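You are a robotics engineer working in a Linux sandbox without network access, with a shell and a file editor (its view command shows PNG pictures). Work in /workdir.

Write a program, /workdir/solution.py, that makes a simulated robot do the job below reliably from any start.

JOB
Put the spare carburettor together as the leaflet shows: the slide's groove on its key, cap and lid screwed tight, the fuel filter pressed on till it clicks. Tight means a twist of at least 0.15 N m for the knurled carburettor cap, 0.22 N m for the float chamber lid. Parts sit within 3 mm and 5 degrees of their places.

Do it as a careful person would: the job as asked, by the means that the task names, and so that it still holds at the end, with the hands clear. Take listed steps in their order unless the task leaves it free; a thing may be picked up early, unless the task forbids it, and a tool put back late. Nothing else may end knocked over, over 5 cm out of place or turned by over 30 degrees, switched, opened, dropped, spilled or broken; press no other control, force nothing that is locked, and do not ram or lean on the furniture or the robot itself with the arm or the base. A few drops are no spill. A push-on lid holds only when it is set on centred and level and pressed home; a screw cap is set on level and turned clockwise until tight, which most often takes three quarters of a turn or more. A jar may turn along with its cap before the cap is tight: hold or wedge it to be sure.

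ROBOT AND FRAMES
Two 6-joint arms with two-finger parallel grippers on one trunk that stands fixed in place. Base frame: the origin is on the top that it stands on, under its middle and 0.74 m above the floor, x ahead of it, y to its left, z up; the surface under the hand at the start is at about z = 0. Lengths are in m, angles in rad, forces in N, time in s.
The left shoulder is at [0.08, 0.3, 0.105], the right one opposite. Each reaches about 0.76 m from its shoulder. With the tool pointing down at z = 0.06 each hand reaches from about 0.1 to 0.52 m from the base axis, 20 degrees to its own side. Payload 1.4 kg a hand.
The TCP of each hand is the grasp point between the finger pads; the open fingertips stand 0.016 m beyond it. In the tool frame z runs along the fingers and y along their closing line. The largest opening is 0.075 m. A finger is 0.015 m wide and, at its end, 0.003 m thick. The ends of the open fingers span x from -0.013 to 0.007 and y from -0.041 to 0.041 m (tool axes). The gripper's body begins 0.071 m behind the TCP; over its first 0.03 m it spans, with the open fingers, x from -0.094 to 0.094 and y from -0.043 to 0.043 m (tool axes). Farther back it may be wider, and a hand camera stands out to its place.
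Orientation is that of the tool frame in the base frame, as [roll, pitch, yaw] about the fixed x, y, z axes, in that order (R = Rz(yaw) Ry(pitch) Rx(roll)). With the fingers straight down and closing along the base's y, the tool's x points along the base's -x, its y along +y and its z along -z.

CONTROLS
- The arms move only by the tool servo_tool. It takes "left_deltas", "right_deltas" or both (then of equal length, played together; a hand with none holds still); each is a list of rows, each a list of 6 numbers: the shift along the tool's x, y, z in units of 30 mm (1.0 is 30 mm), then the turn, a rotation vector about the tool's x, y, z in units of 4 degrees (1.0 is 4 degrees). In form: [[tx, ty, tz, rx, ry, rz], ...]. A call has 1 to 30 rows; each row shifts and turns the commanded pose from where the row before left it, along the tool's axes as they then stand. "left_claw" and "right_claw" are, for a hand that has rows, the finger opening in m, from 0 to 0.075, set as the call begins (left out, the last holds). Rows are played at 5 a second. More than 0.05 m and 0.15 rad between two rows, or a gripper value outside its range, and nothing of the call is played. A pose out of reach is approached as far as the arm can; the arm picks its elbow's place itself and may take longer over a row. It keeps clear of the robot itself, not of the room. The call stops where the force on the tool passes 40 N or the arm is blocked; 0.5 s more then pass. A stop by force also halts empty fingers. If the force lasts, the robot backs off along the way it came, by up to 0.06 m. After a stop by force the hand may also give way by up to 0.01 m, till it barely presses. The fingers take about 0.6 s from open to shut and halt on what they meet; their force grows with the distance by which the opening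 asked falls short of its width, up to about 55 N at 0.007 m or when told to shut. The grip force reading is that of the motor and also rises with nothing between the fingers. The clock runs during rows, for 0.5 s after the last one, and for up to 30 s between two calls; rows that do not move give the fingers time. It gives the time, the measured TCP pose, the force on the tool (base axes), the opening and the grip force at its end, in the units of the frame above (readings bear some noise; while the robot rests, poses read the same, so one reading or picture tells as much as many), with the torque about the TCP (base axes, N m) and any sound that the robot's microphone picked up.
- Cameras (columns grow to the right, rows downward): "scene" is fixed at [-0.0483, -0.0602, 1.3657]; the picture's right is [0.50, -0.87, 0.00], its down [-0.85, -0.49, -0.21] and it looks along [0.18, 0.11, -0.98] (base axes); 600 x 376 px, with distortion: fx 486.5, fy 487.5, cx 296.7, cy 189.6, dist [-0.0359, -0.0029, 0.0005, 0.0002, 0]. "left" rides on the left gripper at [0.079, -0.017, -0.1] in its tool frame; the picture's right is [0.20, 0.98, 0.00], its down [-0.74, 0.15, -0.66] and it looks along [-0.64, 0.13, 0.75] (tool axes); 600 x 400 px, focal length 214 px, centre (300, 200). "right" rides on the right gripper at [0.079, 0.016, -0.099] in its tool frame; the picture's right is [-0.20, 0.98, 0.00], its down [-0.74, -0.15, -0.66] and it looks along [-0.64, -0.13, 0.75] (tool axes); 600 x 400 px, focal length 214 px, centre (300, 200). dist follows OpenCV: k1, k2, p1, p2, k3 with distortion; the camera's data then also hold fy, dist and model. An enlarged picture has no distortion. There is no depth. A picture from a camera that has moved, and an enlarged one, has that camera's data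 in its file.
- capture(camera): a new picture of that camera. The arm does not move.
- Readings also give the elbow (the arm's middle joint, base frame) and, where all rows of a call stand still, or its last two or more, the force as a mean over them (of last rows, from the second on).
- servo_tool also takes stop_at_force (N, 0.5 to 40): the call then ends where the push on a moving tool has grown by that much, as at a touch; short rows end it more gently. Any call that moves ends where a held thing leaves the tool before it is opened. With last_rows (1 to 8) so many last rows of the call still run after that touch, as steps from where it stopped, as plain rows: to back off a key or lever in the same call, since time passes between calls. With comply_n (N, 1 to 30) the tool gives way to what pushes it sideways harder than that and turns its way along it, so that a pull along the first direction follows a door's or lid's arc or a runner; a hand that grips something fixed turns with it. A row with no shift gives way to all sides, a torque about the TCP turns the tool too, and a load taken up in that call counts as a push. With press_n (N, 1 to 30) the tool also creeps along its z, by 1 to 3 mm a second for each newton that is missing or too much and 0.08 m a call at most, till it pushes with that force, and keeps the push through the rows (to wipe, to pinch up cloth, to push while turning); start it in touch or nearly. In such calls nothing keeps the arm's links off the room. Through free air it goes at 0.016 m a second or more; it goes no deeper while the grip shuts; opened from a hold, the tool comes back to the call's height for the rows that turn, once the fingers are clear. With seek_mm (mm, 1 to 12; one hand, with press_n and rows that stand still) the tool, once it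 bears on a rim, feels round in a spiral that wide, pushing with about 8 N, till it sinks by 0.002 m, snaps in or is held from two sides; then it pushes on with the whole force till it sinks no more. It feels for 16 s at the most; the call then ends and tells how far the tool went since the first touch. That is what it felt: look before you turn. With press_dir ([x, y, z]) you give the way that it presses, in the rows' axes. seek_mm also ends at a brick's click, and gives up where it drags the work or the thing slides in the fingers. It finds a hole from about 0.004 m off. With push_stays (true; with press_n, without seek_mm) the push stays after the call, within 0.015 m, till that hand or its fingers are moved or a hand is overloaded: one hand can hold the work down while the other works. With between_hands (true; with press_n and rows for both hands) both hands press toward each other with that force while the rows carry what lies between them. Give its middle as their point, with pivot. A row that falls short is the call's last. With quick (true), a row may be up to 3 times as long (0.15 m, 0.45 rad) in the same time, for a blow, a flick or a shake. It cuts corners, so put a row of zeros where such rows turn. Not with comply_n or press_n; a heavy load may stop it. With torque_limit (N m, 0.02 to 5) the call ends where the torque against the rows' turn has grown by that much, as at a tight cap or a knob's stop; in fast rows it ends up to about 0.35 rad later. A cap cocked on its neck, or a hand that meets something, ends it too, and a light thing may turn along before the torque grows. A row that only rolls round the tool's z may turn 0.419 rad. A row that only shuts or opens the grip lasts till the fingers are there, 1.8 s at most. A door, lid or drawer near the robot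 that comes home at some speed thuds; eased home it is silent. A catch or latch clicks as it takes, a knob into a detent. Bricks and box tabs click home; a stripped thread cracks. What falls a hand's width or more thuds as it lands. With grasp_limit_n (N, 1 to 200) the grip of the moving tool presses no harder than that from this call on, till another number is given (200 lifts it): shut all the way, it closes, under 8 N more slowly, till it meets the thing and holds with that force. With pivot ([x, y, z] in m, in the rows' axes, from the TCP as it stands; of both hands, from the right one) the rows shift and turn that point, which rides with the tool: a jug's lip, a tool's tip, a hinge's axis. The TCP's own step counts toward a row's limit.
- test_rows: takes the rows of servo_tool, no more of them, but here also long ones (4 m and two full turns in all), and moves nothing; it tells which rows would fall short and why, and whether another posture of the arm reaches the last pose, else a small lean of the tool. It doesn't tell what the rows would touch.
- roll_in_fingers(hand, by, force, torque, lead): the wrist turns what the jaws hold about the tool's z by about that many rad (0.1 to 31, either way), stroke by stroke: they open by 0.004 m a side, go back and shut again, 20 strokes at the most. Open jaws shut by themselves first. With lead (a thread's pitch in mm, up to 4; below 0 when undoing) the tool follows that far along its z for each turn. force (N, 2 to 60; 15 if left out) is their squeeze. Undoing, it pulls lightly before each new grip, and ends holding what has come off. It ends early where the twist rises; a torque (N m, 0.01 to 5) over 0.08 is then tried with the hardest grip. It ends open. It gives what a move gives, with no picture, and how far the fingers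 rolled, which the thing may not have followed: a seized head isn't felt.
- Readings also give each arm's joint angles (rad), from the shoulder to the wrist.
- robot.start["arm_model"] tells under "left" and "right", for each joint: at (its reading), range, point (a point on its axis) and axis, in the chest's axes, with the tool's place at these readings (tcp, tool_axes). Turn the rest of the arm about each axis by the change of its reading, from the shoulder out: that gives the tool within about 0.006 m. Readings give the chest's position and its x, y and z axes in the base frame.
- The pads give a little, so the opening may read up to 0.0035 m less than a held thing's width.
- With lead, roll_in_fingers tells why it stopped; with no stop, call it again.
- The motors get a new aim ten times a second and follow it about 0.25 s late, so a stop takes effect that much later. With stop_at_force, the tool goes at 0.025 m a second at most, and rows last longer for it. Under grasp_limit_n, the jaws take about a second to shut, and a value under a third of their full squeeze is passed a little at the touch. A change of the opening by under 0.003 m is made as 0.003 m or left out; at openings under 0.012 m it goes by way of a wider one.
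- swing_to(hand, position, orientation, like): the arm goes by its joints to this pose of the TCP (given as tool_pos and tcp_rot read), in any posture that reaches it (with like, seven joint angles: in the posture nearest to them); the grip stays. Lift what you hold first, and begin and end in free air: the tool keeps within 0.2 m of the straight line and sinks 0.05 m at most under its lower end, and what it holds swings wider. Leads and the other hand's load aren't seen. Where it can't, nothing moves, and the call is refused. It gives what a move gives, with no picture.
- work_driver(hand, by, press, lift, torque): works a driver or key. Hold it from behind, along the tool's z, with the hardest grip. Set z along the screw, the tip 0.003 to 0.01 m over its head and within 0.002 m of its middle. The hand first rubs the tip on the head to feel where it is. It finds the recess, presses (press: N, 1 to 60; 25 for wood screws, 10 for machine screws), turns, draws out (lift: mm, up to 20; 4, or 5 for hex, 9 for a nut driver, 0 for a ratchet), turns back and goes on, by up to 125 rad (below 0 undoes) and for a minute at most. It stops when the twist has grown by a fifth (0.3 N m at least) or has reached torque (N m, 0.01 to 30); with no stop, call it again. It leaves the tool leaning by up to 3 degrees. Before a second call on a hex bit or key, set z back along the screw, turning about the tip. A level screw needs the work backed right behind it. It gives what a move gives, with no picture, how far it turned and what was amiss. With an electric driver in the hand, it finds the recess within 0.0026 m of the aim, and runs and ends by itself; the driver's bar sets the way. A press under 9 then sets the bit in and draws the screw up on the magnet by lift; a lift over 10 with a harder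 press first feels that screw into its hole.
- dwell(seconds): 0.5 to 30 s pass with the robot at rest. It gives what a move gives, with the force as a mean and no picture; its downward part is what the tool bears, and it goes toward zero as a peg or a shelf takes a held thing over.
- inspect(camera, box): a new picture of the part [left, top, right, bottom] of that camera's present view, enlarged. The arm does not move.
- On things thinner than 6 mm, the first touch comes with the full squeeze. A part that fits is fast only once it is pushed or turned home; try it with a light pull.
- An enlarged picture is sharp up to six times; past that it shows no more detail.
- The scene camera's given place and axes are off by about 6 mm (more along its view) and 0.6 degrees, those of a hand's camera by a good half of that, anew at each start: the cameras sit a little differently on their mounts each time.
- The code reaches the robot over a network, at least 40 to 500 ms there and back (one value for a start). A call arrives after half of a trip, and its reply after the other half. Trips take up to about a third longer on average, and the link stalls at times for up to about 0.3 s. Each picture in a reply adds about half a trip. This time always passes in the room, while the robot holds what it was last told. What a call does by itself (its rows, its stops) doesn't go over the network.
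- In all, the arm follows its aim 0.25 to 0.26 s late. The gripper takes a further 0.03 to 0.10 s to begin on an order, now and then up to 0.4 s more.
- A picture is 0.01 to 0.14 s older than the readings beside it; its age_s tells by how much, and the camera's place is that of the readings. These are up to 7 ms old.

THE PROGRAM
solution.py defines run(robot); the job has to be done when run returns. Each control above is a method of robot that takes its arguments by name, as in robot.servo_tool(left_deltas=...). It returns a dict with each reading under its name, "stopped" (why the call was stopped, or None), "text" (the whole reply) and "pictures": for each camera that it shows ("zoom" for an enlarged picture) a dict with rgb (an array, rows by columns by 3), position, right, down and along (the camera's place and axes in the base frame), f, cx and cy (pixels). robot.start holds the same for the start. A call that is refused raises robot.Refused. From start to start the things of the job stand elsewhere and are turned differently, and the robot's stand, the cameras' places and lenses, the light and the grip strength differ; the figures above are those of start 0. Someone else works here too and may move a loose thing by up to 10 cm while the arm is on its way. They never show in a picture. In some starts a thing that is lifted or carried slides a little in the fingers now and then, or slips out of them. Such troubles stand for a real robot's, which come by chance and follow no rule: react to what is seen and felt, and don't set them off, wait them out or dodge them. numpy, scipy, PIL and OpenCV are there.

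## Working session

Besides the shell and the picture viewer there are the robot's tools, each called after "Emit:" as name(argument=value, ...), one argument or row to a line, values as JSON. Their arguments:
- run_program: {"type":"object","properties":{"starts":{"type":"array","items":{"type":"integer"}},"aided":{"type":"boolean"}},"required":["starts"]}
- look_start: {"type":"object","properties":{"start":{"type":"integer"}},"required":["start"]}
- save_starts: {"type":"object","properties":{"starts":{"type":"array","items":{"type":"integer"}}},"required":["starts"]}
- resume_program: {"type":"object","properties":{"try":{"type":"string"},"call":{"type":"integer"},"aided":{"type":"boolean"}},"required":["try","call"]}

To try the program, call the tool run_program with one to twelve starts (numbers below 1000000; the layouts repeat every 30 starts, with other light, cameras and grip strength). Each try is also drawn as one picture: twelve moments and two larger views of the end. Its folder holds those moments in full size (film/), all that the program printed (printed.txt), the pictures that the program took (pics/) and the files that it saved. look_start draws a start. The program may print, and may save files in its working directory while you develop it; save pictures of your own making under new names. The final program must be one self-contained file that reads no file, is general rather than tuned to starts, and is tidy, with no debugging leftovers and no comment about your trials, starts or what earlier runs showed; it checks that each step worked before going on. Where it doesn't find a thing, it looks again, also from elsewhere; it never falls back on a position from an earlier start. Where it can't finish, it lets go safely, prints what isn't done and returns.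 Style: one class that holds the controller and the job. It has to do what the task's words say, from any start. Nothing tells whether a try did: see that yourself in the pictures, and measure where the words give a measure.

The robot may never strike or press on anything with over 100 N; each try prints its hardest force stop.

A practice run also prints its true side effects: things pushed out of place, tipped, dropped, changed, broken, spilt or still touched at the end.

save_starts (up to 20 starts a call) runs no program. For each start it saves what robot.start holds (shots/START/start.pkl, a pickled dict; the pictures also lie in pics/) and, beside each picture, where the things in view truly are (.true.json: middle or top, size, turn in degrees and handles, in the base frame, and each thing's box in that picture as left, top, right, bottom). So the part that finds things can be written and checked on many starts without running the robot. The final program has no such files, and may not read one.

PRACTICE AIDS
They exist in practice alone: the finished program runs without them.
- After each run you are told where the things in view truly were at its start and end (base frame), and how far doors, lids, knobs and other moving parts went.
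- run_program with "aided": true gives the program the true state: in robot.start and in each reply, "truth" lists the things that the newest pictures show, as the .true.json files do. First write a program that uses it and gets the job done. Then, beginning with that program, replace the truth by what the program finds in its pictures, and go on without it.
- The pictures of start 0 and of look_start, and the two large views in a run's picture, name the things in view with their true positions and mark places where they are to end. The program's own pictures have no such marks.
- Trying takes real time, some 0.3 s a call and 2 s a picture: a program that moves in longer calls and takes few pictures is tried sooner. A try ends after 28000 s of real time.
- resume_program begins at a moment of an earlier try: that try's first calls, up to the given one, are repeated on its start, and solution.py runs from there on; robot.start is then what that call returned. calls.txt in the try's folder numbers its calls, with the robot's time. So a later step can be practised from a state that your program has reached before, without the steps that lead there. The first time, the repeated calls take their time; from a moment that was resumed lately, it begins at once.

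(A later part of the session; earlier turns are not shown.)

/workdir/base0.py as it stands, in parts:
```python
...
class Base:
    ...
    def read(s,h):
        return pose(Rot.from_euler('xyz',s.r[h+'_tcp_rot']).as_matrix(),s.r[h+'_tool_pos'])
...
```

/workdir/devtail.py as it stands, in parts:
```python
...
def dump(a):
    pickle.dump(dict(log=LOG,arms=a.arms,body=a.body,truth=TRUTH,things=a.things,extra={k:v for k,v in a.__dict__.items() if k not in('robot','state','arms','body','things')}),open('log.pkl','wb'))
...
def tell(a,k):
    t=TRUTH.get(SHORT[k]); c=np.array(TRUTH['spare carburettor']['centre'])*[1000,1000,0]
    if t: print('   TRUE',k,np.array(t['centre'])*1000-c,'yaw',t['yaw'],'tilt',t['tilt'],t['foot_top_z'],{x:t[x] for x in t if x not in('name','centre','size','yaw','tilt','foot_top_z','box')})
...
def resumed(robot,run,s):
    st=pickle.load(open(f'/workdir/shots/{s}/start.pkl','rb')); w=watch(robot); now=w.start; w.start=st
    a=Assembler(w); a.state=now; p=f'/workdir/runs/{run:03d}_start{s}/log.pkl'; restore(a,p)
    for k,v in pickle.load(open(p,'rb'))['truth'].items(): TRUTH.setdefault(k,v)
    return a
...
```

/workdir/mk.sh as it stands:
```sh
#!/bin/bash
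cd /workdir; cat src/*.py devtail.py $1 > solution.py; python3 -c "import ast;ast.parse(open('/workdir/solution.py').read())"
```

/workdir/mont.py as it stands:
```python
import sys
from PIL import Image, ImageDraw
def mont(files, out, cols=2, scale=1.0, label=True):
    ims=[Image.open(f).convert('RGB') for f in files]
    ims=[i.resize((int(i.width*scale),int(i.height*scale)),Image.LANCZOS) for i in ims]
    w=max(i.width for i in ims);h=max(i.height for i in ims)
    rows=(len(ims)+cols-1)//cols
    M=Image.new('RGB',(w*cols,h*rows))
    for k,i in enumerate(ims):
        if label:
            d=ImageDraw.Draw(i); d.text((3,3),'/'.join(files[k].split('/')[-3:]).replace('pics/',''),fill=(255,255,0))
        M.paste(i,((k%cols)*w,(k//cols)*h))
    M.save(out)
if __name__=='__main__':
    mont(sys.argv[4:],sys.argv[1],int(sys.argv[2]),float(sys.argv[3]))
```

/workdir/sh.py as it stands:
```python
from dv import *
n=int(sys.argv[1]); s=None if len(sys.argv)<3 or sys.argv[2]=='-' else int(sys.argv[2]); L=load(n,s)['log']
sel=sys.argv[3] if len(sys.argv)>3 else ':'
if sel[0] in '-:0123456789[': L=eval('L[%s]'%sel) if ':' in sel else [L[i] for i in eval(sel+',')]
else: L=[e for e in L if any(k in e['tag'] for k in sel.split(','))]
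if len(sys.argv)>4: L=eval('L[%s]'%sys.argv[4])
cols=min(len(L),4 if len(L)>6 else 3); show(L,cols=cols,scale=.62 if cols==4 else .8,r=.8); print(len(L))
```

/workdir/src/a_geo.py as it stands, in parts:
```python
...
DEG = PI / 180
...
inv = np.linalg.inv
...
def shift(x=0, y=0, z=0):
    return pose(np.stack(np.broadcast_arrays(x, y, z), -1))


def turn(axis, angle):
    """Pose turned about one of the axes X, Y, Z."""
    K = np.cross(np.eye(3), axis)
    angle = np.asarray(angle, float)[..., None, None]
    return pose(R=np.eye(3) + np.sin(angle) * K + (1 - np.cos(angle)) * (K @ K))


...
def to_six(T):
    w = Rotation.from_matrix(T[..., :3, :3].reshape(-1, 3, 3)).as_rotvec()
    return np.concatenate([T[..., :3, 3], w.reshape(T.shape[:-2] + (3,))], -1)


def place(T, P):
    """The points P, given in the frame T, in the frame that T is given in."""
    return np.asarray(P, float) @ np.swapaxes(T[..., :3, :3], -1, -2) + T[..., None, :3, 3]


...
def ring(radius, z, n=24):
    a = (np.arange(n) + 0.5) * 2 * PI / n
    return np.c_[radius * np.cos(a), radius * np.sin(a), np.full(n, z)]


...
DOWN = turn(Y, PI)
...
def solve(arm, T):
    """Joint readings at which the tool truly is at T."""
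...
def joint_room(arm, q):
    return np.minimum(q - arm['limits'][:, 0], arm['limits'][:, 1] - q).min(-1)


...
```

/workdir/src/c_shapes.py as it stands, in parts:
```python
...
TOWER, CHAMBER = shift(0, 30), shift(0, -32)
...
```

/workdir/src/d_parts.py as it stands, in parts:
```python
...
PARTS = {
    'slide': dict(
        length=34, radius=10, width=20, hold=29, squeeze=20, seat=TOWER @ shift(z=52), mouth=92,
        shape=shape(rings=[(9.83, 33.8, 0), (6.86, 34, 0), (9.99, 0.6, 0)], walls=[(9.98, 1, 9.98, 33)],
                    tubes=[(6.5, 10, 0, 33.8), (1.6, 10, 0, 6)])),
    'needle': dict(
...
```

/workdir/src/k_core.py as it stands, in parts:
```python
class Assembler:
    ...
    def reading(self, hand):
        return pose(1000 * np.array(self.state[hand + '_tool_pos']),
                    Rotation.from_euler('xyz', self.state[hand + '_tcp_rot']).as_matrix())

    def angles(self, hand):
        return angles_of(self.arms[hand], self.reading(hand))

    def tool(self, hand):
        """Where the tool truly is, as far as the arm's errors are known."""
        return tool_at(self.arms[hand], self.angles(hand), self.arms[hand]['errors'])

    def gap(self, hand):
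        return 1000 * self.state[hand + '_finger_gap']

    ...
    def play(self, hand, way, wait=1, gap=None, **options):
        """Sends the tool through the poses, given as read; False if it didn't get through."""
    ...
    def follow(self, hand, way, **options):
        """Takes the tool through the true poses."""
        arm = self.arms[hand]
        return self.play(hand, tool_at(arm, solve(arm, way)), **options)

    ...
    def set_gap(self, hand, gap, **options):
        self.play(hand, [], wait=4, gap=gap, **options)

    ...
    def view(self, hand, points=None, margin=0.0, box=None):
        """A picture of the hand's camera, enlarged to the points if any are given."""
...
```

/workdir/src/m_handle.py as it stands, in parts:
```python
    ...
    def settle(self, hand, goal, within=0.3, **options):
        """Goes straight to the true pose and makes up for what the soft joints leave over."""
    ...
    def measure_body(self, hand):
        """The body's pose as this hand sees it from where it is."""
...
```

Emit:
resume_program(
  try="015_start4",
  call=105,
  aided=true,
)

```text
start 4: the program ran to its end; ended at 383 s after 108 calls; force stops 0; side effects: cb top is still touched; picture: runs/016_start4/film.png
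truly, at the start (base frame, m): spare carburettor middle [0.285, 0.077, 0.046], turned -90.0 degrees; throttle slide middle [0.411, 0.209, 0.017], turned 27.0 degrees; jet needle middle [0.385, 0.297, 0.033], turned -90.0 degrees; slide spring middle [0.223, 0.287, 0.013], turned -99.0 degrees; brass float middle [0.266, -0.058, 0.018], turned -120.0 degrees; red fibre washer middle [0.273, -0.251, 0.018], turned -84.0 degrees; knurled carburettor cap middle [0.468, 0.38, 0.013], turned 13.0 degrees; float chamber lid middle [0.486, -0.221, 0.013], turned 141.0 degrees; fuel filter middle [0.305, -0.326, 0.01], turned 47.0 degrees; slide parts board middle [0.345, 0.342, 0.023], turned -90.0 degrees; float parts board middle [0.313, -0.202, 0.01], turned -84.0 degrees; carburettor leaflet middle [0.609, 0.089, 0.133], turned -95.0 degrees
truly, at the end (base frame, m): spare carburettor middle [0.285, 0.077, 0.046], turned -90.0 degrees; throttle slide middle [0.285, 0.107, 0.067], turned -90.0 degrees; jet needle middle [0.284, 0.107, 0.054], turned 103.0 degrees; brass float middle [0.266, -0.058, 0.018], turned -120.0 degrees; red fibre washer middle [0.273, -0.251, 0.018], turned -84.0 degrees; knurled carburettor cap middle [0.285, 0.107, 0.099], turned -170.0 degrees; float chamber lid middle [0.486, -0.221, 0.013], turned 141.0 degrees; fuel filter middle [0.305, -0.326, 0.01], turned 47.0 degrees; float parts board middle [0.313, -0.202, 0.01], turned -84.0 degrees; slide parts board middle [0.345, 0.342, 0.023], turned -90.0 degrees; carburettor leaflet middle [0.609, 0.089, 0.133], turned -95.0 degrees
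3, -0.5, 0.7] [0.06, -0.34, 1.35] T [0.04, 0.0, -0.01] gap 10.1 25.8 []
  320 held spring 0.06 [ 0.43 -1.59 -0.1 ] [ 0.16  0.36 -0.07] [ 0.67  0.19 34.82]
   TRUE spring [ 0. 30. 88.] yaw -153.0 tilt 3 [0.074, 0.101] {}
  324 after
   TRUE spring [ 0. 30. 79.] yaw -153.0 tilt 0 [0.066, 0.092] {}
  324 plan cap left [290.   0. 210.] 11.00 51 0.66 0.77
  333 lying cap 0.57 [ 2.03 -1.46  0.8  -0.32 -0.11 -0.04]
  338 settle [ 0.42 -0.27  0.    0.36  0.01  0.01] [ 1.27  1.34 -0.23 -0.34  0.2   0.09]
  338 lying cap 0.60 [ 0.85  0.3   0.08 -0.06 -0.2   0.22]
  344 settle [ 0.42  0.91  0.11 -0.02  0.11  0.01] [-0.78 -1.21 -0.8  -0.01 -0.29 -0.18]
  347 grip 33.80 16.30
  350 grip 33.80 15.90
  350 held cap 0.63 [ 0.   -0.09 -0.  ] [ 0.28 -0.61 -0.15] [-1.26  0.28 18.46]
   TRUE cap [182. 303.  56.] yaw 13.0 tilt 0 [0.043, 0.069] {}
  360 body 0.68 [-0.85  0.65 -0.14 -0.17 -0.27  0.05]
  360 held cap 0.73 [ 0.12  0.15 -0.  ] [ 0.17 -0.1  -0.17] [-1.09  0.17 18.29]
  366 settle [-0.    0.22  1.04  0.06 -0.18 -0.06] [-0.22 -0.42 -0.06 -0.21  0.18 -0.  ]
  366 body 0.69 [-1.05  0.84  0.08 -0.13 -0.22 -0.03]
  366 held cap 0.72 [ 0.04 -0.01 -0.  ] [-0.02  0.01  0.  ] [-1.11  0.18 18.29]
  371 settle [-0.03 -0.57 -0.57 -0.08 -0.01 -0.13] [ 0.87 -0.59  0.3  -0.02 -0.01  0.18]
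   TRUE cap [  0.  30. 112.] yaw -170.0 tilt 0 [0.099, 0.125] {}
   z8 373 left tool [ -0.59  30.8  112.58] lag [ 0.37  0.93 -0.28] F [0.1, -0.6, 0.3] [1.09, -0.37, 1.1] T [0.02, -0.01, 0.01] gap 33.8 16.5 []
   z6 374 left tool [ -0.03  31.3  110.7 ] lag [-0.22  0.39 -0.38] F [0.9, -0.7, 0.8] [0.98, -1.38, 1.09] T [0.01, 0.02, 0.03] gap 33.8 16.5 []
   z4 376 left tool [ -0.63  31.35 108.23] lag [0.39 0.36 0.12] F [0.0, -0.4, 1.0] [0.52, -0.58, 0.44] T [-0.01, 0.02, 0.04] gap 33.8 16.2 []
   z2 378 left tool [ -0.45  31.68 105.71] lag [0.2  0.02 0.62] F [-0.1, -0.6, 0.3] [0.81, -1.14, 0.85] T [-0.01, 0.01, 0.0] gap 33.8 16.4 []
   z0 379 left tool [ -0.34  31.9  104.5 ] lag [ 0.11 -0.22 -0.19] F [-0.3, -0.9, 1.4] [0.4, -0.88, 0.77] T [-0.03, 0.01, 0.0] gap 33.8 16.9 []
   z-2 381 left tool [ -0.18  32.1  103.11] lag [-0.08 -0.46 -0.79] F [-1.9, 1.0, 2.6] [-3.16, 1.99, 1.54] T [-0.04, -0.02, 0.0] gap 33.8 16.5 []
   z-4 383 left tool [ -0.52  31.94 102.58] lag [ 0.33 -0.3  -2.29] F [-0.1, -1.9, 9.0] [0.58, -2.15, 9.29] T [0.11, 0.17, -0.06] gap 33.8 16.1 []
  383 held cap 0.73 [ 0.08 -0.14 -0.  ] [-0.04 -0.02  0.16] [-1.15  0.16 18.46]
   TRUE cap [ 0. 30. 99.] yaw -170.0 tilt 0 [0.086, 0.112] {}
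```

```bash
cd /workdir && head -62 runs/016_start4/printed.txt | cut -c1-210; python3 sh.py 16 4 'needle,spring,after'
```

```text
  221 plan needle left [100. -10. 320.] 14.50 23.40 0.74 0.90
  229 lying needle 0.68 [-1.32  2.91  0.32  0.2  -0.24  0.45]
  234 settle [ 0.61 -0.73 -0.4  -0.27 -0.04  0.18] [ 0.85  0.95  0.25  0.1  -0.2   0.14]
  234 lying needle 0.64 [ 0.18 -0.07  0.09  0.08 -0.32 -1.41]
  239 settle [-0.82 -0.02  0.53  0.04 -0.19 -0.01] [-0.19  1.73 -1.26  0.12  0.03 -0.35]
  243 grip 6.10 44.50
  245 grip 6.10 44.30
  245 held needle 0.56 [ 0.55 -0.19 -0.59] [-0.14  0.05  0.23] [ 3.75 -0.   54.2 ]
   TRUE needle [ 99. 220.  77.] yaw -90.0 tilt 0 [0.055, 0.099] {}
  252 body 0.71 [ 0.61  0.34 -0.12 -0.01 -0.24  0.22]
  252 held needle 0.62 [ 0.2  -0.24 -0.21] [-0.25 -0.12  0.11] [ 3.5  -0.13 54.31]
  258 settle [-0.23  1.03  0.24 -0.02  0.31 -0.03] [-1.3   0.33 -0.72 -0.08 -0.5  -0.18]
  258 body 0.71 [-0.41 -0.12  0.11 -0.06 -0.16 -0.03]
  258 held needle 0.59 [-0.    0.11  0.01] [ 0.04 -0.04  0.02] [ 3.54 -0.17 54.33]
  263 settle [-0.46  0.14  0.11  0.23  0.   -0.31] [ 0.79 -0.37 -0.61  0.03 -0.36  0.11]
   TRUE needle [ -2.  31. 117.] yaw 130.0 tilt 1 [0.095, 0.139] {}
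   z24 265 left tool [ -5.02  32.53 136.55] lag [-0.09  0.49 -0.38] F [0.6, 0.2, 1.2] [1.0, 0.29, 1.2] T [0.01, 0.04, -0.04] gap 6.1 44.8 []
   z12 267 left tool [ -4.08  32.59 124.08] lag [-1.02  0.39  0.12] F [0.3, -1.5, 0.6] [-0.09, -0.31, 0.58] T [0.05, 0.0, 0.04] gap 6.1 44.3 []
   z6 268 left tool [ -4.79  32.88 118.65] lag [-0.29  0.09 -0.37] F [0.5, -1.6, 1.5] [1.35, -1.32, 1.25] T [0.04, 0.02, 0.01] gap 6.1 44.8 []
   z0 270 left tool [ -4.71  32.96 113.05] lag [-0.36 -0.01 -0.78] F [1.5, 0.7, 0.6] [0.21, -0.53, 0.87] T [0.01, 0.01, 0.01] gap 6.1 44.2 []
  270 held needle 0.34 [-0.35 -0.08  0.36] [-0.11  0.15  0.05] [ 3.43 -0.01 54.38]
   TRUE needle [-1. 30. 82.] yaw 130.0 tilt 2 [0.06, 0.104] {}
  273 after
   TRUE needle [ 0. 30. 54.] yaw 103.0 tilt 0 [0.032, 0.076] {}
  273 plan spring left [ 30.  -5. 320.] 13.00 27.60 1.00 0.82
  281 lying spring 0.80 [-2.02  1.22  1.06  0.18 -0.3   0.01]
  287 settle [ 0.89 -0.07 -0.1   0.2   0.03 -0.05] [-0.08 -0.93 -0.97 -0.26  0.12  0.53]
  287 lying spring 0.81 [-0.57 -0.68  0.37  0.44 -0.39  0.21]
  292 settle [ 0.35 -0.16 -0.34 -0.06  0.06  0.13] [-0.5   0.24  0.54 -0.22  0.17 -0.18]
  295 grip 11.20 5.50
  298 grip 11.20 5.10
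  298 held spring 0.76 [ 0.31  0.11 -0.18] [ 0.07 -0.06  0.18] [ 0.38 -0.17 34.83]
   TRUE spring [-63. 210.  58.] yaw -99.0 tilt 0 [0.045, 0.071] {}
  304 body 0.71 [-0.49  0.4   0.12 -0.04 -0.16  0.04]
  304 held spring 0.12 [ 0.02  0.16 -0.01] [0.07 0.01 0.03] [ 0.45 -0.16 34.86]
  310 settle [ 1.09 -0.16  0.7   0.08  0.33 -0.16] [-0.39 -0.12 -1.03  0.2  -0.03 -0.1 ]
  310 body 0.70 [-0.53  0.3  -0.07 -0.02 -0.14  0.01]
  310 held spring 0.12 [ 0.01  0.22 -0.  ] [ 0.06 -0.    0.03] [ 0.51 -0.17 34.89]
  316 settle [ 0.43  0.17  0.09  0.08  0.07 -0.13] [-1.55 -0.64 -1.38 -0.05 -0.41 -0.06]
   TRUE spring [  1.  29. 107.] yaw -160.0 tilt 0 [0.094, 0.12] {}
   z12 317 left tool [ -3.4   32.87 121.82] lag [ 0.53 -0.72  0.94] F [1.0, -1.3, 0.7] [0.95, -0.88, 1.16] T [0.0, 0.03, -0.02] gap 11.2 4.8 []
   z6 319 left tool [ -3.22  33.13 117.02] lag [ 0.36 -1.02 -0.26] F [0.2, -1.1, 0.7] [0.63, -1.04, 1.17] T [0.01, 0.02, 0.0] gap 10.1 25.6 []
   z0 320 left tool [ -3.54  33.33 110.62] lag [ 0.69 -1.21  0.14] F [0.3, -0.5, 0.7] [0.06, -0.34, 1.35] T [0.04, 0.0, -0.01] gap 10.1 25.8 []
  320 held spring 0.06 [ 0.43 -1.59 -0.1 ] [ 0.16  0.36 -0.07] [ 0.67  0.19 34.82]
   TRUE spring [ 0. 30. 88.] yaw -153.0 tilt 3 [0.074, 0.101] {}
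  324 after
   TRUE spring [ 0. 30. 79.] yaw -153.0 tilt 0 [0.066, 0.092] {}
  324 plan cap left [290.   0. 210.] 11.00 51 0.66 0.77
  333 lying cap 0.57 [ 2.03 -1.46  0.8  -0.32 -0.11 -0.04]
  338 settle [ 0.42 -0.27  0.    0.36  0.01  0.01] [ 1.27  1.34 -0.23 -0.34  0.2   0.09]
  338 lying cap 0.60 [ 0.85  0.3   0.08 -0.06 -0.2   0.22]
  344 settle [ 0.42  0.91  0.11 -0.02  0.11  0.01] [-0.78 -1.21 -0.8  -0.01 -0.29 -0.18]
  347 grip 33.80 16.30
  350 grip 33.80 15.90
  350 held cap 0.63 [ 0.   -0.09 -0.  ] [ 0.28 -0.61 -0.15] [-1.26  0.28 18.46]
   TRUE cap [182. 303.  56.] yaw 13.0 tilt 0 [0.043, 0.069] {}
  360 body 0.68 [-0.85  0.65 -0.14 -0.17 -0.27  0.05]
  360 held cap 0.73 [ 0.12  0.15 -0.  ] [ 0.17 -0.1  -0.17] [-1.09  0.17 18.29]
  366 settle [-0.    0.22  1.04  0.06 -0.18 -0.06] [-0.22 -0.42 -0.06 -0.21  0.18 -0.  ]
  366 body 0.69 [-1.05  0.84  0.08 -0.13 -0.22 -0.03]
  366 held cap 0.72 [ 0.04 -0.01 -0.  ] [-0.02  0.01  0.  ] [-1.11  0.18 18.29]
  371 settle [-0.03 -0.57 -0.57 -0.08 -0.01 -0.13] [ 0.87 -0.59  0.3  -0.02 -0.01  0.18]
14
```

View /workdir/v/a.png

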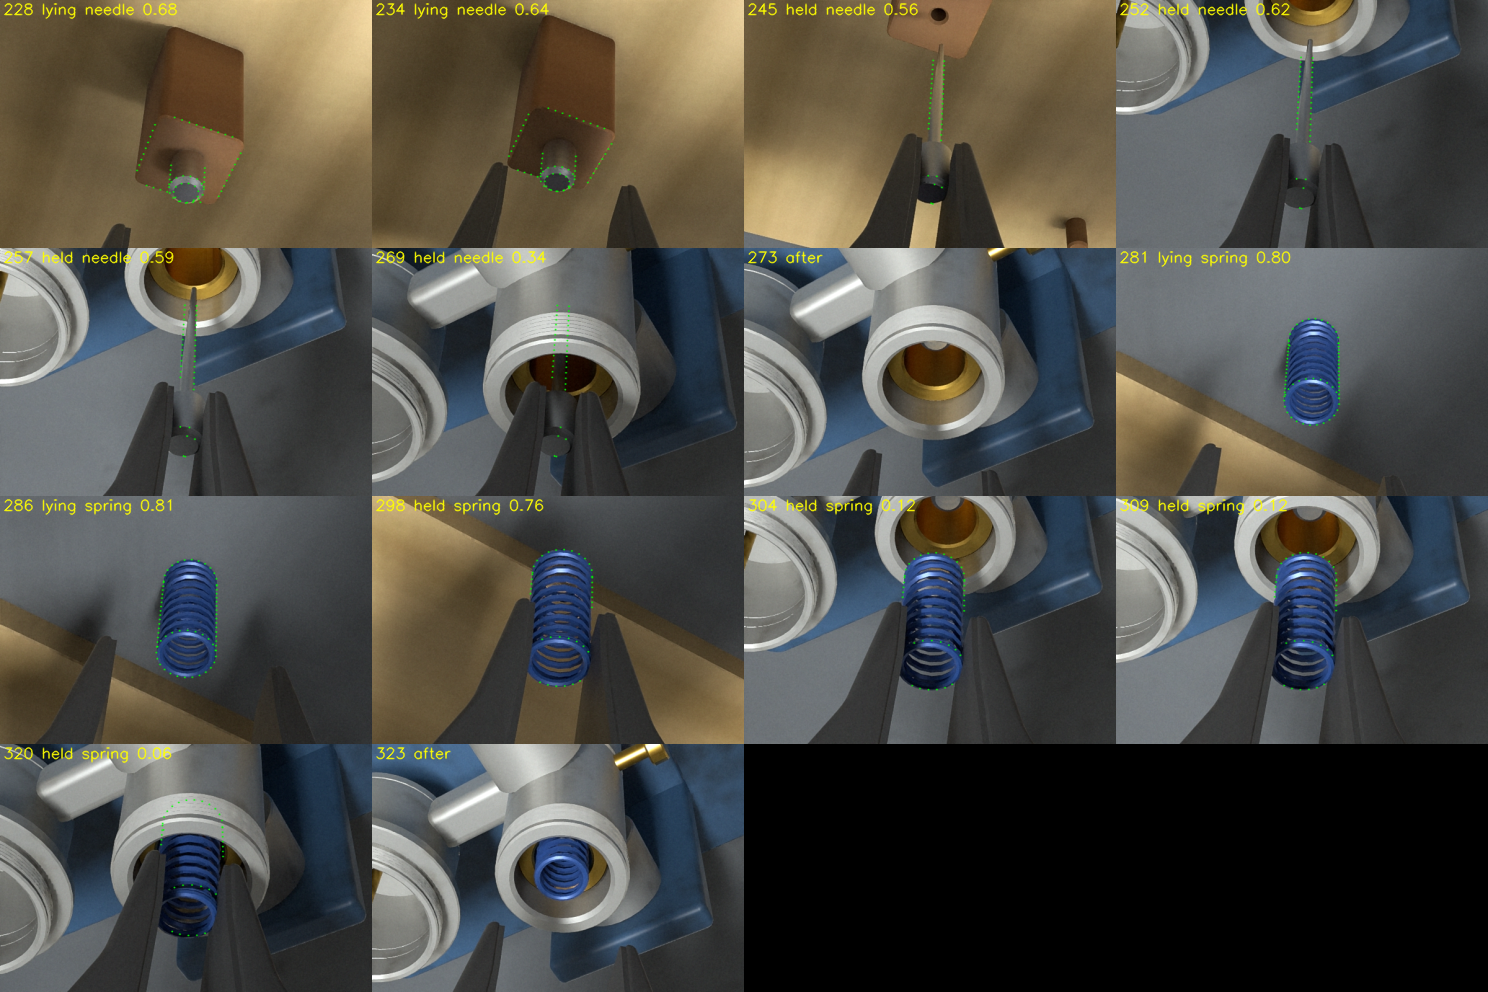

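```bash
cd /workdir && tail -1 runs/016_start4/calls.txt && cat >> devtail.py <<'E'
def turn_test(a,h,n,axis,total,step=20,press=1.2):
    """axis: world pose of the thread axis"""
    arm=a.arms[h]; done=0
    while done<total:
        here=a.tool(h); ang=np.arange(0,240,5)*DEG
        ok=joint_room(arm,solve(arm,axis@turn(Z,-ang)@inv(axis)@here))>0.06
        can=ang[np.argmin(ok)-1] if not ok.all() else ang[-1]; print('stroke can',can/DEG,a.angles(h))
        k=0
        while k+step<=can/DEG and done<total:
            way=axis@turn(Z,-(k+np.arange(1,5)*step/4)*DEG)@inv(axis)@here; way[:,2,3]=a.tool(h)[2,3]-press
            r=a.follow(h,way,wait=3,torque_limit=0.4); k+=step; done+=step
            lag=to_six(inv(a.reading(h))@arm['aim'])
            s=a.state; print('%4d'%done,'z %.2f'%a.tool(h)[2,3],'lag',lag*[1,1,1,57,57,57],'F',s[h+'_force'],'T',s[h+'_wrist_torque'],'gap %.1f'%a.gap(h),s[h+'_finger_force'],s['stopped'] or '',s.get('sound',''))
            if not r: print(s['text'][-400:]); return
        a.view(h,place(axis,ring(20,90)),5); tell(a,n)
        if done>=total: return
        a.set_gap(h,PARTS[n]['width']+10); here=shift(z=.8)@a.tool(h)
        ok=joint_room(arm,solve(arm,axis@turn(Z,ang)@inv(axis)@here))>0.08; back=ang[np.argmin(ok)-1] if not ok.all() else ang[-1]
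        a.follow(h,axis@turn(Z,np.linspace(0,back,int(back/.14)+2))@inv(axis)@here,wait=2)
        a.play(h,[],wait=8,gap=0,grasp_limit_n=25)
E
cat > x5.py <<'E'
def run(robot):
    a=resumed(robot,16,4)
    try:
        body=a.measure_body('left')
        turn_test(a,'left','cap',body@TOWER,720)
    finally: dump(a)
E
./mk.sh x5.py
```

```text
213 382.7 s inspect
```

Emit:
resume_program(
  try="016_start4",
  call=213,
  aided=true,
)

```text
start 4: the program ran to its end; ended at 480 s after 45 calls; force stops 0; side effects: cb top is still touched; picture: runs/017_start4/film.png
truly, at the start (base frame, m): spare carburettor middle [0.285, 0.077, 0.046], turned -90.0 degrees; throttle slide middle [0.411, 0.209, 0.017], turned 27.0 degrees; jet needle middle [0.385, 0.297, 0.033], turned -90.0 degrees; slide spring middle [0.223, 0.287, 0.013], turned -99.0 degrees; brass float middle [0.266, -0.058, 0.018], turned -120.0 degrees; red fibre washer middle [0.273, -0.251, 0.018], turned -84.0 degrees; knurled carburettor cap middle [0.468, 0.38, 0.013], turned 13.0 degrees; float chamber lid middle [0.486, -0.221, 0.013], turned 141.0 degrees; fuel filter middle [0.305, -0.326, 0.01], turned 47.0 degrees; slide parts board middle [0.345, 0.342, 0.023], turned -90.0 degrees; float parts board middle [0.313, -0.202, 0.01], turned -84.0 degrees; carburettor leaflet middle [0.609, 0.089, 0.133], turned -95.0 degrees
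truly, at the end (base frame, m): spare carburettor middle [0.285, 0.077, 0.046], turned -90.0 degrees; throttle slide middle [0.285, 0.107, 0.067], turned -90.0 degrees; jet needle middle [0.284, 0.107, 0.054], turned 103.0 degrees; brass float middle [0.266, -0.058, 0.018], turned -120.0 degrees; red fibre washer middle [0.273, -0.251, 0.018], turned -84.0 degrees; knurled carburettor cap middle [0.285, 0.107, 0.098], turned -8.0 degrees; float chamber lid middle [0.486, -0.221, 0.013], turned 141.0 degrees; fuel filter middle [0.305, -0.326, 0.01], turned 47.0 degrees; float parts board middle [0.313, -0.202, 0.01], turned -84.0 degrees; slide parts board middle [0.345, 0.342, 0.023], turned -90.0 degrees; carburettor leaflet middle [0.609, 0.089, 0.133], turned -95.0 degrees
1.53  1.01 -0.58 -0.18  1.05] F [2.2, 0.1, 11.3] T [0.23, 0.16, 0.01] gap 33.1 20.9  
 300 z 88.13 lag [ 0.5   1.67  1.13 -0.59  0.11  0.75] F [-1.1, 1.6, 8.1] T [0.08, 0.03, 0.05] gap 33.1 20.5  
 320 z 87.95 lag [ 1.13  1.74  1.04 -0.59  0.26  1.07] F [-1.2, 0.2, 9.0] T [0.13, 0.01, 0.03] gap 33.1 20.8  
 340 z 87.59 lag [ 1.41  2.11  0.86 -0.5   0.37  0.84] F [0.0, 0.4, 10.0] T [0.09, 0.05, 0.03] gap 33.1 20.6  
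 360 z 87.52 lag [ 1.69  1.9   1.19 -0.26  0.57  1.31] F [2.6, -3.3, 12.0] T [0.13, 0.16, 0.09] gap 33.1 20.8  
 380 z 87.32 lag [1.25 0.88 0.99 0.05 0.2  1.33] F [0.4, -2.0, 10.7] T [0.04, 0.04, 0.1] gap 33.5 21.2  
 400 z 87.28 lag [1.02 0.5  1.19 0.12 0.26 1.22] F [-3.4, -1.2, 10.9] T [0.09, -0.06, 0.07] gap 33.5 21.2  
 420 z 87.05 lag [ 0.88  0.88  0.99  0.01 -0.03  0.66] F [-1.4, -3.2, 14.0] T [0.11, 0.21, 0.03] gap 33.1 21.0  
 440 z 86.66 lag [0.85 1.29 0.91 0.03 0.26 0.46] F [-2.2, -3.2, 11.4] T [0.25, 0.14, 0.06] gap 33.1 20.5  
   TRUE cap [ 0. 30. 98.] yaw 112.0 tilt 0 [0.085, 0.111] {}
stroke can 234.99999999999997 [-0.6  -1.59  1.75  1.33 -0.02 -1.94]
 460 z 86.84 lag [-1.38  1.14  1.41 -0.26 -0.54  1.09] F [1.3, 1.0, 13.4] T [0.22, 0.13, -0.02] gap 33.5 20.8  
 480 z 86.76 lag [-1.32  1.56  1.12 -0.51 -0.51  1.04] F [-1.2, 3.9, 9.3] T [0.05, 0.03, 0.03] gap 33.5 20.3  
 500 z 86.56 lag [-1.12  2.07  1.01 -0.61 -0.24  0.59] F [-1.8, 2.5, 8.9] T [0.1, -0.03, 0.02] gap 33.5 20.8  
 520 z 86.27 lag [-0.65  2.47  0.95 -0.53 -0.02  1.08] F [-1.7, 0.5, 9.2] T [0.13, 0.0, 0.05] gap 33.5 20.6  
 540 z 86.00 lag [ 0.02  2.83  0.93 -0.85  0.05  0.86] F [3.2, -0.6, 10.3] T [0.02, 0.16, 0.06] gap 33.1 26.5  
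 560 z 86.17 lag [ 0.16  2.49  1.36 -0.8   0.06  1.23] F [-0.6, 0.1, 7.1] T [-0.01, 0.11, 0.03] gap 33.1 25.9  
   ! servo_tool stopped in row 4 (left hand): the torque grew by the amount asked; the commanded pose is now the measured one []
 580 z 86.88 lag [-0.  0. -0. -0.  0.  0.] F [0.8, 1.3, 0.7] T [-0.15, 0.29, -0.02] gap 33.1 27.1 stopped in row 4 (left hand): the torque grew by the amount asked; the commanded pose is now the measured one 
finger_force: 0.1
right_joint angles: [-0.211, -0.169, 0.0, 1.665, 1.353, 1.578, 0.124]
right_elbow: [0.0361, -0.2949, 0.365]
left joints allow a turn about the tool's z of: [1.92, -2.269]
chest position: [0.0001, -0.0, 0.105]
chest axes: [[1.0, 0.0, 0.0], [0.0, 1.0, 0.0], [0.0, 0.0, 1.0]]
stopped in row 4 (left hand): the torque grew by the amount asked; the commanded pose is now the measured one
```

```bash
cd /workdir && head -24 runs/017_start4/printed.txt | cut -c1-160; ls runs/017_start4 runs/017_start4/pics | head -30; python3 mont.py v/a.png 3 0.8 $(ls runs/017_start4/pics/*.png | tail -3)
```

```text
  383 body 0.72 [-0.27  1.95 -0.58 -0.14 -0.2   0.16]
stroke can 14.999999999999998 [-0.9  -1.56  1.65  1.4   0.01  1.72]
   TRUE cap [ 0. 30. 99.] yaw -170.0 tilt 0 [0.086, 0.112] {}
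stroke can 234.99999999999997 [-0.59 -1.58  1.69  1.39  0.   -1.91]
  20 z 97.79 lag [-0.82  0.11  0.29  0.07 -0.22  0.6 ] F [1.5, 1.6, 6.8] T [0.06, 0.13, -0.01] gap 34.2 21.2  
  40 z 97.53 lag [-0.64  0.73  0.94 -0.21 -0.39  0.68] F [2.1, 0.4, 8.7] T [0.02, 0.18, 0.05] gap 34.2 21.2  
  60 z 97.02 lag [-0.51  1.22  0.73 -0.66 -0.34  0.83] F [1.3, 1.2, 9.4] T [0.02, 0.15, 0.05] gap 34.2 21.3  
  80 z 96.73 lag [ 0.02  1.41  0.93 -0.66 -0.13  0.76] F [-0.3, 2.0, 8.6] T [0.11, 0.09, 0.04] gap 34.2 21.3  
 100 z 96.49 lag [ 0.49  1.48  1.03 -0.73  0.26  0.96] F [2.1, -0.8, 8.3] T [0.09, 0.18, 0.08] gap 34.2 21.0  
 120 z 95.81 lag [ 1.06  1.29  0.5  -0.29  0.16  0.91] F [0.0, 0.8, 8.7] T [-0.04, 0.13, 0.03] gap 34.2 21.1  
 140 z 95.23 lag [ 1.35  1.13  0.54 -0.36  0.11  0.96] F [-1.3, 1.4, 7.6] T [-0.03, 0.08, 0.02] gap 33.8 27.4  
 160 z 94.80 lag [ 0.89  0.47  0.76 -0.06  0.18  0.6 ] F [1.6, -3.0, 13.3] T [0.12, 0.27, 0.07] gap 33.8 26.9  
 180 z 94.42 lag [ 0.67  0.39  0.81 -0.07  0.13  0.78] F [1.7, -2.2, 11.0] T [0.16, 0.25, 0.08] gap 33.8 26.3  
 200 z 94.44 lag [ 0.43  0.36  1.22  0.02 -0.1   0.27] F [-0.7, -1.7, 12.4] T [0.25, 0.35, 0.03] gap 33.8 26.6  
 220 z 94.37 lag [ 0.16  0.34  1.16  0.07 -0.08  0.62] F [-1.6, -3.2, 13.1] T [0.39, 0.31, 0.08] gap 33.8 26.5  
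   TRUE cap [ 0. 30. 99.] yaw -30.0 tilt 0 [0.086, 0.112] {}
stroke can 234.99999999999997 [-0.6  -1.58  1.72  1.36 -0.   -1.93]
 240 z 89.02 lag [-0.16  0.58  0.38  0.04 -0.27  0.77] F [-2.0, 3.0, 7.2] T [0.06, -0.08, 0.04] gap 33.5 20.8  
 260 z 88.48 lag [-0.36  0.99  0.73 -0.45 -0.21  0.9 ] F [0.2, 4.0, 9.1] T [0.04, 0.14, 0.04] gap 33.5 20.7  
 280 z 88.25 lag [-0.14  1.53  1.01 -0.58 -0.18  1.05] F [2.2, 0.1, 11.3] T [0.23, 0.16, 0.01] gap 33.1 20.9  
 300 z 88.13 lag [ 0.5   1.67  1.13 -0.59  0.11  0.75] F [-1.1, 1.6, 8.1] T [0.08, 0.03, 0.05] gap 33.1 20.5  
 320 z 87.95 lag [ 1.13  1.74  1.04 -0.59  0.26  1.07] F [-1.2, 0.2, 9.0] T [0.13, 0.01, 0.03] gap 33.1 20.8  
 340 z 87.59 lag [ 1.41  2.11  0.86 -0.5   0.37  0.84] F [0.0, 0.4, 10.0] T [0.09, 0.05, 0.03] gap 33.1 20.6  
 360 z 87.52 lag [ 1.69  1.9   1.19 -0.26  0.57  1.31] F [2.6, -3.3, 12.0] T [0.13, 0.16, 0.09] gap 33.1 20.8  
runs/017_start4:
calls.txt
film
film.png
log.pkl
pics
printed.txt
solution.py

runs/017_start4/pics:
254_zoom.json
254_zoom.png
255_zoom.json
255_zoom.png
256_zoom.json
256_zoom.png
274_zoom.json
274_zoom.png
291_zoom.json
291_zoom.png
```

View /workdir/v/a.png

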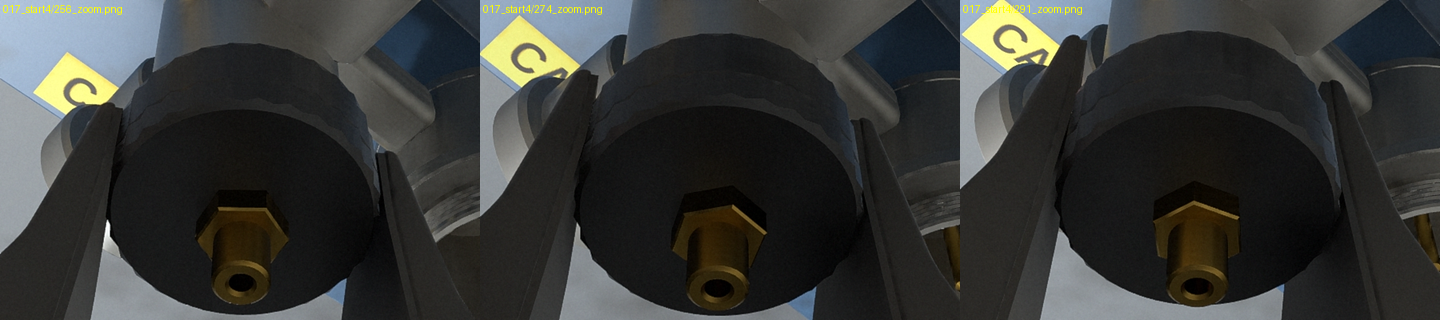

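```bash
cd /workdir && python3 - <<'E'
s=open('devtail.py').read(); i=s.index('def turn_test')
s=s[:i]+'''def turn_test(a,h,n,axis,z,total,step=20,press=1.0,limit=.25,squeeze=25):
    arm=a.arms[h]; done=0; W=PARTS[n]['width']
    def row(tag):
        lag=to_six(inv(a.reading(h))@arm['aim']); s=a.state
        print(tag,'z %.2f'%a.tool(h)[2,3],'yaw %.1f'%np.degrees(np.arctan2(a.tool(h)[1,0],a.tool(h)[0,0])),'lag',lag*[1,1,1,57,57,57],'F',s[h+'_force'],'T',s[h+'_wrist_torque'],'gap %.1f'%a.gap(h),s[h+'_finger_force'],(s['stopped'] or '')[:40],[l for l in s['text'].split('\\n') if not l.startswith(('left','right','time','chest','stopped'))])
    at=lambda yaw,dz=0:axis@shift(z=z+dz)@turn(Z,yaw)@DOWN@shift(1,0,-12)
    yaws=np.arange(-360,361,2)*DEG
    while done<total:
        a.set_gap(h,W+10); y0=np.arctan2(*(inv(axis)@a.tool(h)@DOWN)[1::-1,0])
        ok=joint_room(arm,solve(arm,at(y0+yaws)))>0.08; k=180; hi=k+np.argmin(ok[k:])-1; lo=k-np.argmin(ok[k::-1])+1
        top,end=y0+yaws[hi],y0+yaws[lo]
        a.follow(h,at(np.linspace(y0,top,int((top-y0)/.14)+3)),wait=2); a.settle(h,at(top))
        a.play(h,[],wait=8,gap=0,grasp_limit_n=squeeze); y=top
        while y-step*DEG>end and done<total:
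            r=a.follow(h,at(y-np.arange(1,5)*step/4*DEG,-press),wait=2,torque_limit=limit); y-=step*DEG; done+=step
            if not r or done%60==0: row('%4d'%done)
            if not r:
                a.view(h,place(axis,ring(20,z)),5); tell(a,n)
                y=np.arctan2(*(inv(axis)@a.tool(h)@DOWN)[1::-1,0]); a.play(h,[],wait=4,gap=0,grasp_limit_n=200)
                for e in range(1,16):
                    a.follow(h,at(y-2*e*DEG)[None],wait=2); row('  +%d'%(2*e))
                    if e%3==0: a.view(h,place(axis,ring(20,z)),5); tell(a,n)
                return
        a.view(h,place(axis,ring(20,z)),5); tell(a,n)
'''
open('devtail.py','w').write(s)
E
cat > x5.py <<'E'
def run(robot):
    a=resumed(robot,16,4)
    try:
        turn_test(a,'left','cap',a.body@TOWER,92,1000)
    finally: dump(a)
E
./mk.sh x5.py
```

```text
(no output)
```

Emit:
resume_program(
  try="016_start4",
  call=213,
  aided=true,
)

```text
start 4: the program ran to its end; ended at 563 s after 95 calls; force stops 0; side effects: cb top is still touched; picture: runs/018_start4/film.png
truly, at the start (base frame, m): spare carburettor middle [0.285, 0.077, 0.046], turned -90.0 degrees; throttle slide middle [0.411, 0.209, 0.017], turned 27.0 degrees; jet needle middle [0.385, 0.297, 0.033], turned -90.0 degrees; slide spring middle [0.223, 0.287, 0.013], turned -99.0 degrees; brass float middle [0.266, -0.058, 0.018], turned -120.0 degrees; red fibre washer middle [0.273, -0.251, 0.018], turned -84.0 degrees; knurled carburettor cap middle [0.468, 0.38, 0.013], turned 13.0 degrees; float chamber lid middle [0.486, -0.221, 0.013], turned 141.0 degrees; fuel filter middle [0.305, -0.326, 0.01], turned 47.0 degrees; slide parts board middle [0.345, 0.342, 0.023], turned -90.0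 degrees; float parts board middle [0.313, -0.202, 0.01], turned -84.0 degrees; carburettor leaflet middle [0.609, 0.089, 0.133], turned -95.0 degrees
truly, at the end (base frame, m): spare carburettor middle [0.285, 0.077, 0.046], turned -90.0 degrees; brass float middle [0.266, -0.058, 0.018], turned -120.0 degrees; red fibre washer middle [0.273, -0.251, 0.018], turned -84.0 degrees; knurled carburettor cap middle [0.285, 0.107, 0.097], turned -85.0 degrees; float chamber lid middle [0.486, -0.221, 0.013], turned 141.0 degrees; fuel filter middle [0.305, -0.326, 0.01], turned 47.0 degrees; float parts board middle [0.313, -0.202, 0.01], turned -84.0 degrees; slide parts board middle [0.345, 0.342, 0.023], turned -90.0 degrees; carburettor leaflet middle [0.609, 0.089, 0.133], turned -95.0 degrees
ag [-1.72  0.04  1.1   0.05 -0.43  0.5 ] F [-2.5, 3.3, 0.1] T [-0.13, 0.0, 0.06] gap 33.8 21.4  []
 180 z 104.21 yaw 79.1 lag [-1.45  0.85  1.17 -0.38 -0.23  0.45] F [1.4, -2.5, 2.2] T [-0.02, -0.1, 0.05] gap 33.8 21.2  []
 240 z 103.60 yaw 19.2 lag [-0.92  1.76  0.56 -0.38 -0.1   0.63] F [1.5, -3.6, 2.3] T [-0.04, 0.02, 0.06] gap 33.8 21.1  []
   TRUE cap [ 0. 30. 99.] yaw -50.0 tilt 0 [0.086, 0.112] {}
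  437 settle [-0.16 -0.65  0.48 -0.1  -0.01 -0.02] [-0.71 -0.42  0.44 -0.19 -0.07  0.12]
 300 z 103.68 yaw -162.2 lag [-1.9  -0.64  0.8   0.06 -0.1   0.7 ] F [-0.7, 2.7, 0.9] T [-0.03, 0.04, 0.08] gap 33.8 21.6  []
 360 z 103.53 yaw 137.8 lag [-2.1   0.09  0.62  0.09 -0.21  0.72] F [-1.7, 2.6, 1.0] T [0.0, -0.11, 0.1] gap 33.8 20.7  []
 420 z 103.18 yaw 77.6 lag [-0.91  1.21  0.21 -0.04 -0.26  0.49] F [2.0, -2.7, 4.6] T [0.04, 0.11, 0.08] gap 33.8 21.9  []
   TRUE cap [ 0. 30. 98.] yaw 91.0 tilt 0 [0.085, 0.111] {}
  475 settle [-0.28 -0.32  0.44  0.01  0.   -0.09] [ 0.14  0.11  0.68 -0.33  0.04  0.3 ]
 480 z 103.98 yaw -122.3 lag [ 0.09 -1.13  1.04  0.05 -0.21  0.4 ] F [-2.1, -0.4, 2.0] T [0.1, 0.02, 0.08] gap 33.8 20.6  []
 540 z 104.03 yaw 177.9 lag [-2.06 -0.77  1.06  0.08 -0.42  0.64] F [-3.1, 1.3, 0.0] T [-0.16, -0.05, 0.07] gap 33.8 20.6  []
 600 z 104.01 yaw 117.8 lag [-1.93  0.6   0.89 -0.2  -0.75  0.5 ] F [-1.2, 0.6, 0.3] T [0.01, -0.16, 0.04] gap 33.8 21.3  []
 660 z 103.61 yaw 58.2 lag [-1.58  1.4   0.56 -0.44 -0.03  0.93] F [1.5, -2.5, 1.1] T [-0.03, 0.01, 0.06] gap 33.8 20.7  []
   TRUE cap [ 0. 30. 97.] yaw -129.0 tilt 0 [0.084, 0.11] {}
  513 settle [-0.33 -0.27 -0.57  0.11  0.15  0.24] [ 0.04  0.67  1.11 -0.1  -0.34  0.02]
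 720 z 103.73 yaw -141.9 lag [-0.7  -1.42  0.76  0.16 -0.35  0.59] F [-1.7, 2.1, 0.6] T [-0.21, -0.09, 0.06] gap 34.2 21.1  []
 780 z 103.69 yaw 158.1 lag [-1.81 -0.28  0.71 -0.14 -0.37  0.65] F [0.0, 0.8, 0.4] T [0.16, 0.04, 0.05] gap 34.2 20.6  []
 840 z 103.51 yaw 98.5 lag [-1.36  0.96  0.53 -0.07 -0.23  0.99] F [1.2, -0.6, 1.0] T [0.02, -0.01, 0.03] gap 34.2 21.4  []
 900 z 103.44 yaw 38.1 lag [-0.69  1.37  0.47 -0.11 -0.02  0.64] F [1.3, -2.2, 1.2] T [0.07, 0.14, 0.03] gap 34.2 21.0  []
   TRUE cap [ 0. 30. 97.] yaw 14.0 tilt 0 [0.084, 0.11] {}
  550 settle [ 0.04  0.08 -0.11 -0.   -0.08 -0.17] [ 1.4   1.02 -0.14  0.09 -0.29  0.23]
 960 z 103.18 yaw -161.5 lag [-0.8  -1.26  0.15  0.02 -0.58  0.56] F [-2.5, 3.0, 0.1] T [-0.25, -0.05, 0.06] gap 34.2 20.7  []
   TRUE cap [ 0. 30. 97.] yaw -85.0 tilt 0 [0.084, 0.11] {}
```

```bash
cd /workdir && head -24 runs/018_start4/printed.txt | cut -c1-200
```

```text
  397 settle [ 0.45  0.27  1.05 -0.02  0.2  -0.19] [ 0.03  0.82  0.21 -0.19 -0.09  0.28]
  60 z 104.30 yaw -160.8 lag [-1.14 -1.01  1.33 -0.07 -0.49  0.56] F [-1.1, 3.2, 0.4] T [0.04, -0.01, 0.08] gap 33.8 21.2  []
 120 z 104.11 yaw 139.1 lag [-1.72  0.04  1.1   0.05 -0.43  0.5 ] F [-2.5, 3.3, 0.1] T [-0.13, 0.0, 0.06] gap 33.8 21.4  []
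 180 z 104.21 yaw 79.1 lag [-1.45  0.85  1.17 -0.38 -0.23  0.45] F [1.4, -2.5, 2.2] T [-0.02, -0.1, 0.05] gap 33.8 21.2  []
 240 z 103.60 yaw 19.2 lag [-0.92  1.76  0.56 -0.38 -0.1   0.63] F [1.5, -3.6, 2.3] T [-0.04, 0.02, 0.06] gap 33.8 21.1  []
   TRUE cap [ 0. 30. 99.] yaw -50.0 tilt 0 [0.086, 0.112] {}
  437 settle [-0.16 -0.65  0.48 -0.1  -0.01 -0.02] [-0.71 -0.42  0.44 -0.19 -0.07  0.12]
 300 z 103.68 yaw -162.2 lag [-1.9  -0.64  0.8   0.06 -0.1   0.7 ] F [-0.7, 2.7, 0.9] T [-0.03, 0.04, 0.08] gap 33.8 21.6  []
 360 z 103.53 yaw 137.8 lag [-2.1   0.09  0.62  0.09 -0.21  0.72] F [-1.7, 2.6, 1.0] T [0.0, -0.11, 0.1] gap 33.8 20.7  []
 420 z 103.18 yaw 77.6 lag [-0.91  1.21  0.21 -0.04 -0.26  0.49] F [2.0, -2.7, 4.6] T [0.04, 0.11, 0.08] gap 33.8 21.9  []
   TRUE cap [ 0. 30. 98.] yaw 91.0 tilt 0 [0.085, 0.111] {}
  475 settle [-0.28 -0.32  0.44  0.01  0.   -0.09] [ 0.14  0.11  0.68 -0.33  0.04  0.3 ]
 480 z 103.98 yaw -122.3 lag [ 0.09 -1.13  1.04  0.05 -0.21  0.4 ] F [-2.1, -0.4, 2.0] T [0.1, 0.02, 0.08] gap 33.8 20.6  []
 540 z 104.03 yaw 177.9 lag [-2.06 -0.77  1.06  0.08 -0.42  0.64] F [-3.1, 1.3, 0.0] T [-0.16, -0.05, 0.07] gap 33.8 20.6  []
 600 z 104.01 yaw 117.8 lag [-1.93  0.6   0.89 -0.2  -0.75  0.5 ] F [-1.2, 0.6, 0.3] T [0.01, -0.16, 0.04] gap 33.8 21.3  []
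 660 z 103.61 yaw 58.2 lag [-1.58  1.4   0.56 -0.44 -0.03  0.93] F [1.5, -2.5, 1.1] T [-0.03, 0.01, 0.06] gap 33.8 20.7  []
   TRUE cap [ 0. 30. 97.] yaw -129.0 tilt 0 [0.084, 0.11] {}
  513 settle [-0.33 -0.27 -0.57  0.11  0.15  0.24] [ 0.04  0.67  1.11 -0.1  -0.34  0.02]
 720 z 103.73 yaw -141.9 lag [-0.7  -1.42  0.76  0.16 -0.35  0.59] F [-1.7, 2.1, 0.6] T [-0.21, -0.09, 0.06] gap 34.2 21.1  []
 780 z 103.69 yaw 158.1 lag [-1.81 -0.28  0.71 -0.14 -0.37  0.65] F [0.0, 0.8, 0.4] T [0.16, 0.04, 0.05] gap 34.2 20.6  []
 840 z 103.51 yaw 98.5 lag [-1.36  0.96  0.53 -0.07 -0.23  0.99] F [1.2, -0.6, 1.0] T [0.02, -0.01, 0.03] gap 34.2 21.4  []
 900 z 103.44 yaw 38.1 lag [-0.69  1.37  0.47 -0.11 -0.02  0.64] F [1.3, -2.2, 1.2] T [0.07, 0.14, 0.03] gap 34.2 21.0  []
   TRUE cap [ 0. 30. 97.] yaw 14.0 tilt 0 [0.084, 0.11] {}
  550 settle [ 0.04  0.08 -0.11 -0.   -0.08 -0.17] [ 1.4   1.02 -0.14  0.09 -0.29  0.23]
```

```bash
cd /workdir && tail -1 runs/018_start4/calls.txt && sed -i 's/if not r or done%60==0/if not r or done%120==0/' devtail.py && cat > x5.py <<'E'
def run(robot):
    a=resumed(robot,18,4)
    try:
        turn_test(a,'left','cap',a.body@TOWER,89.5,1500,step=30,press=2)
    finally: dump(a)
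E
./mk.sh x5.py
```

```text
308 562.8 s inspect
```

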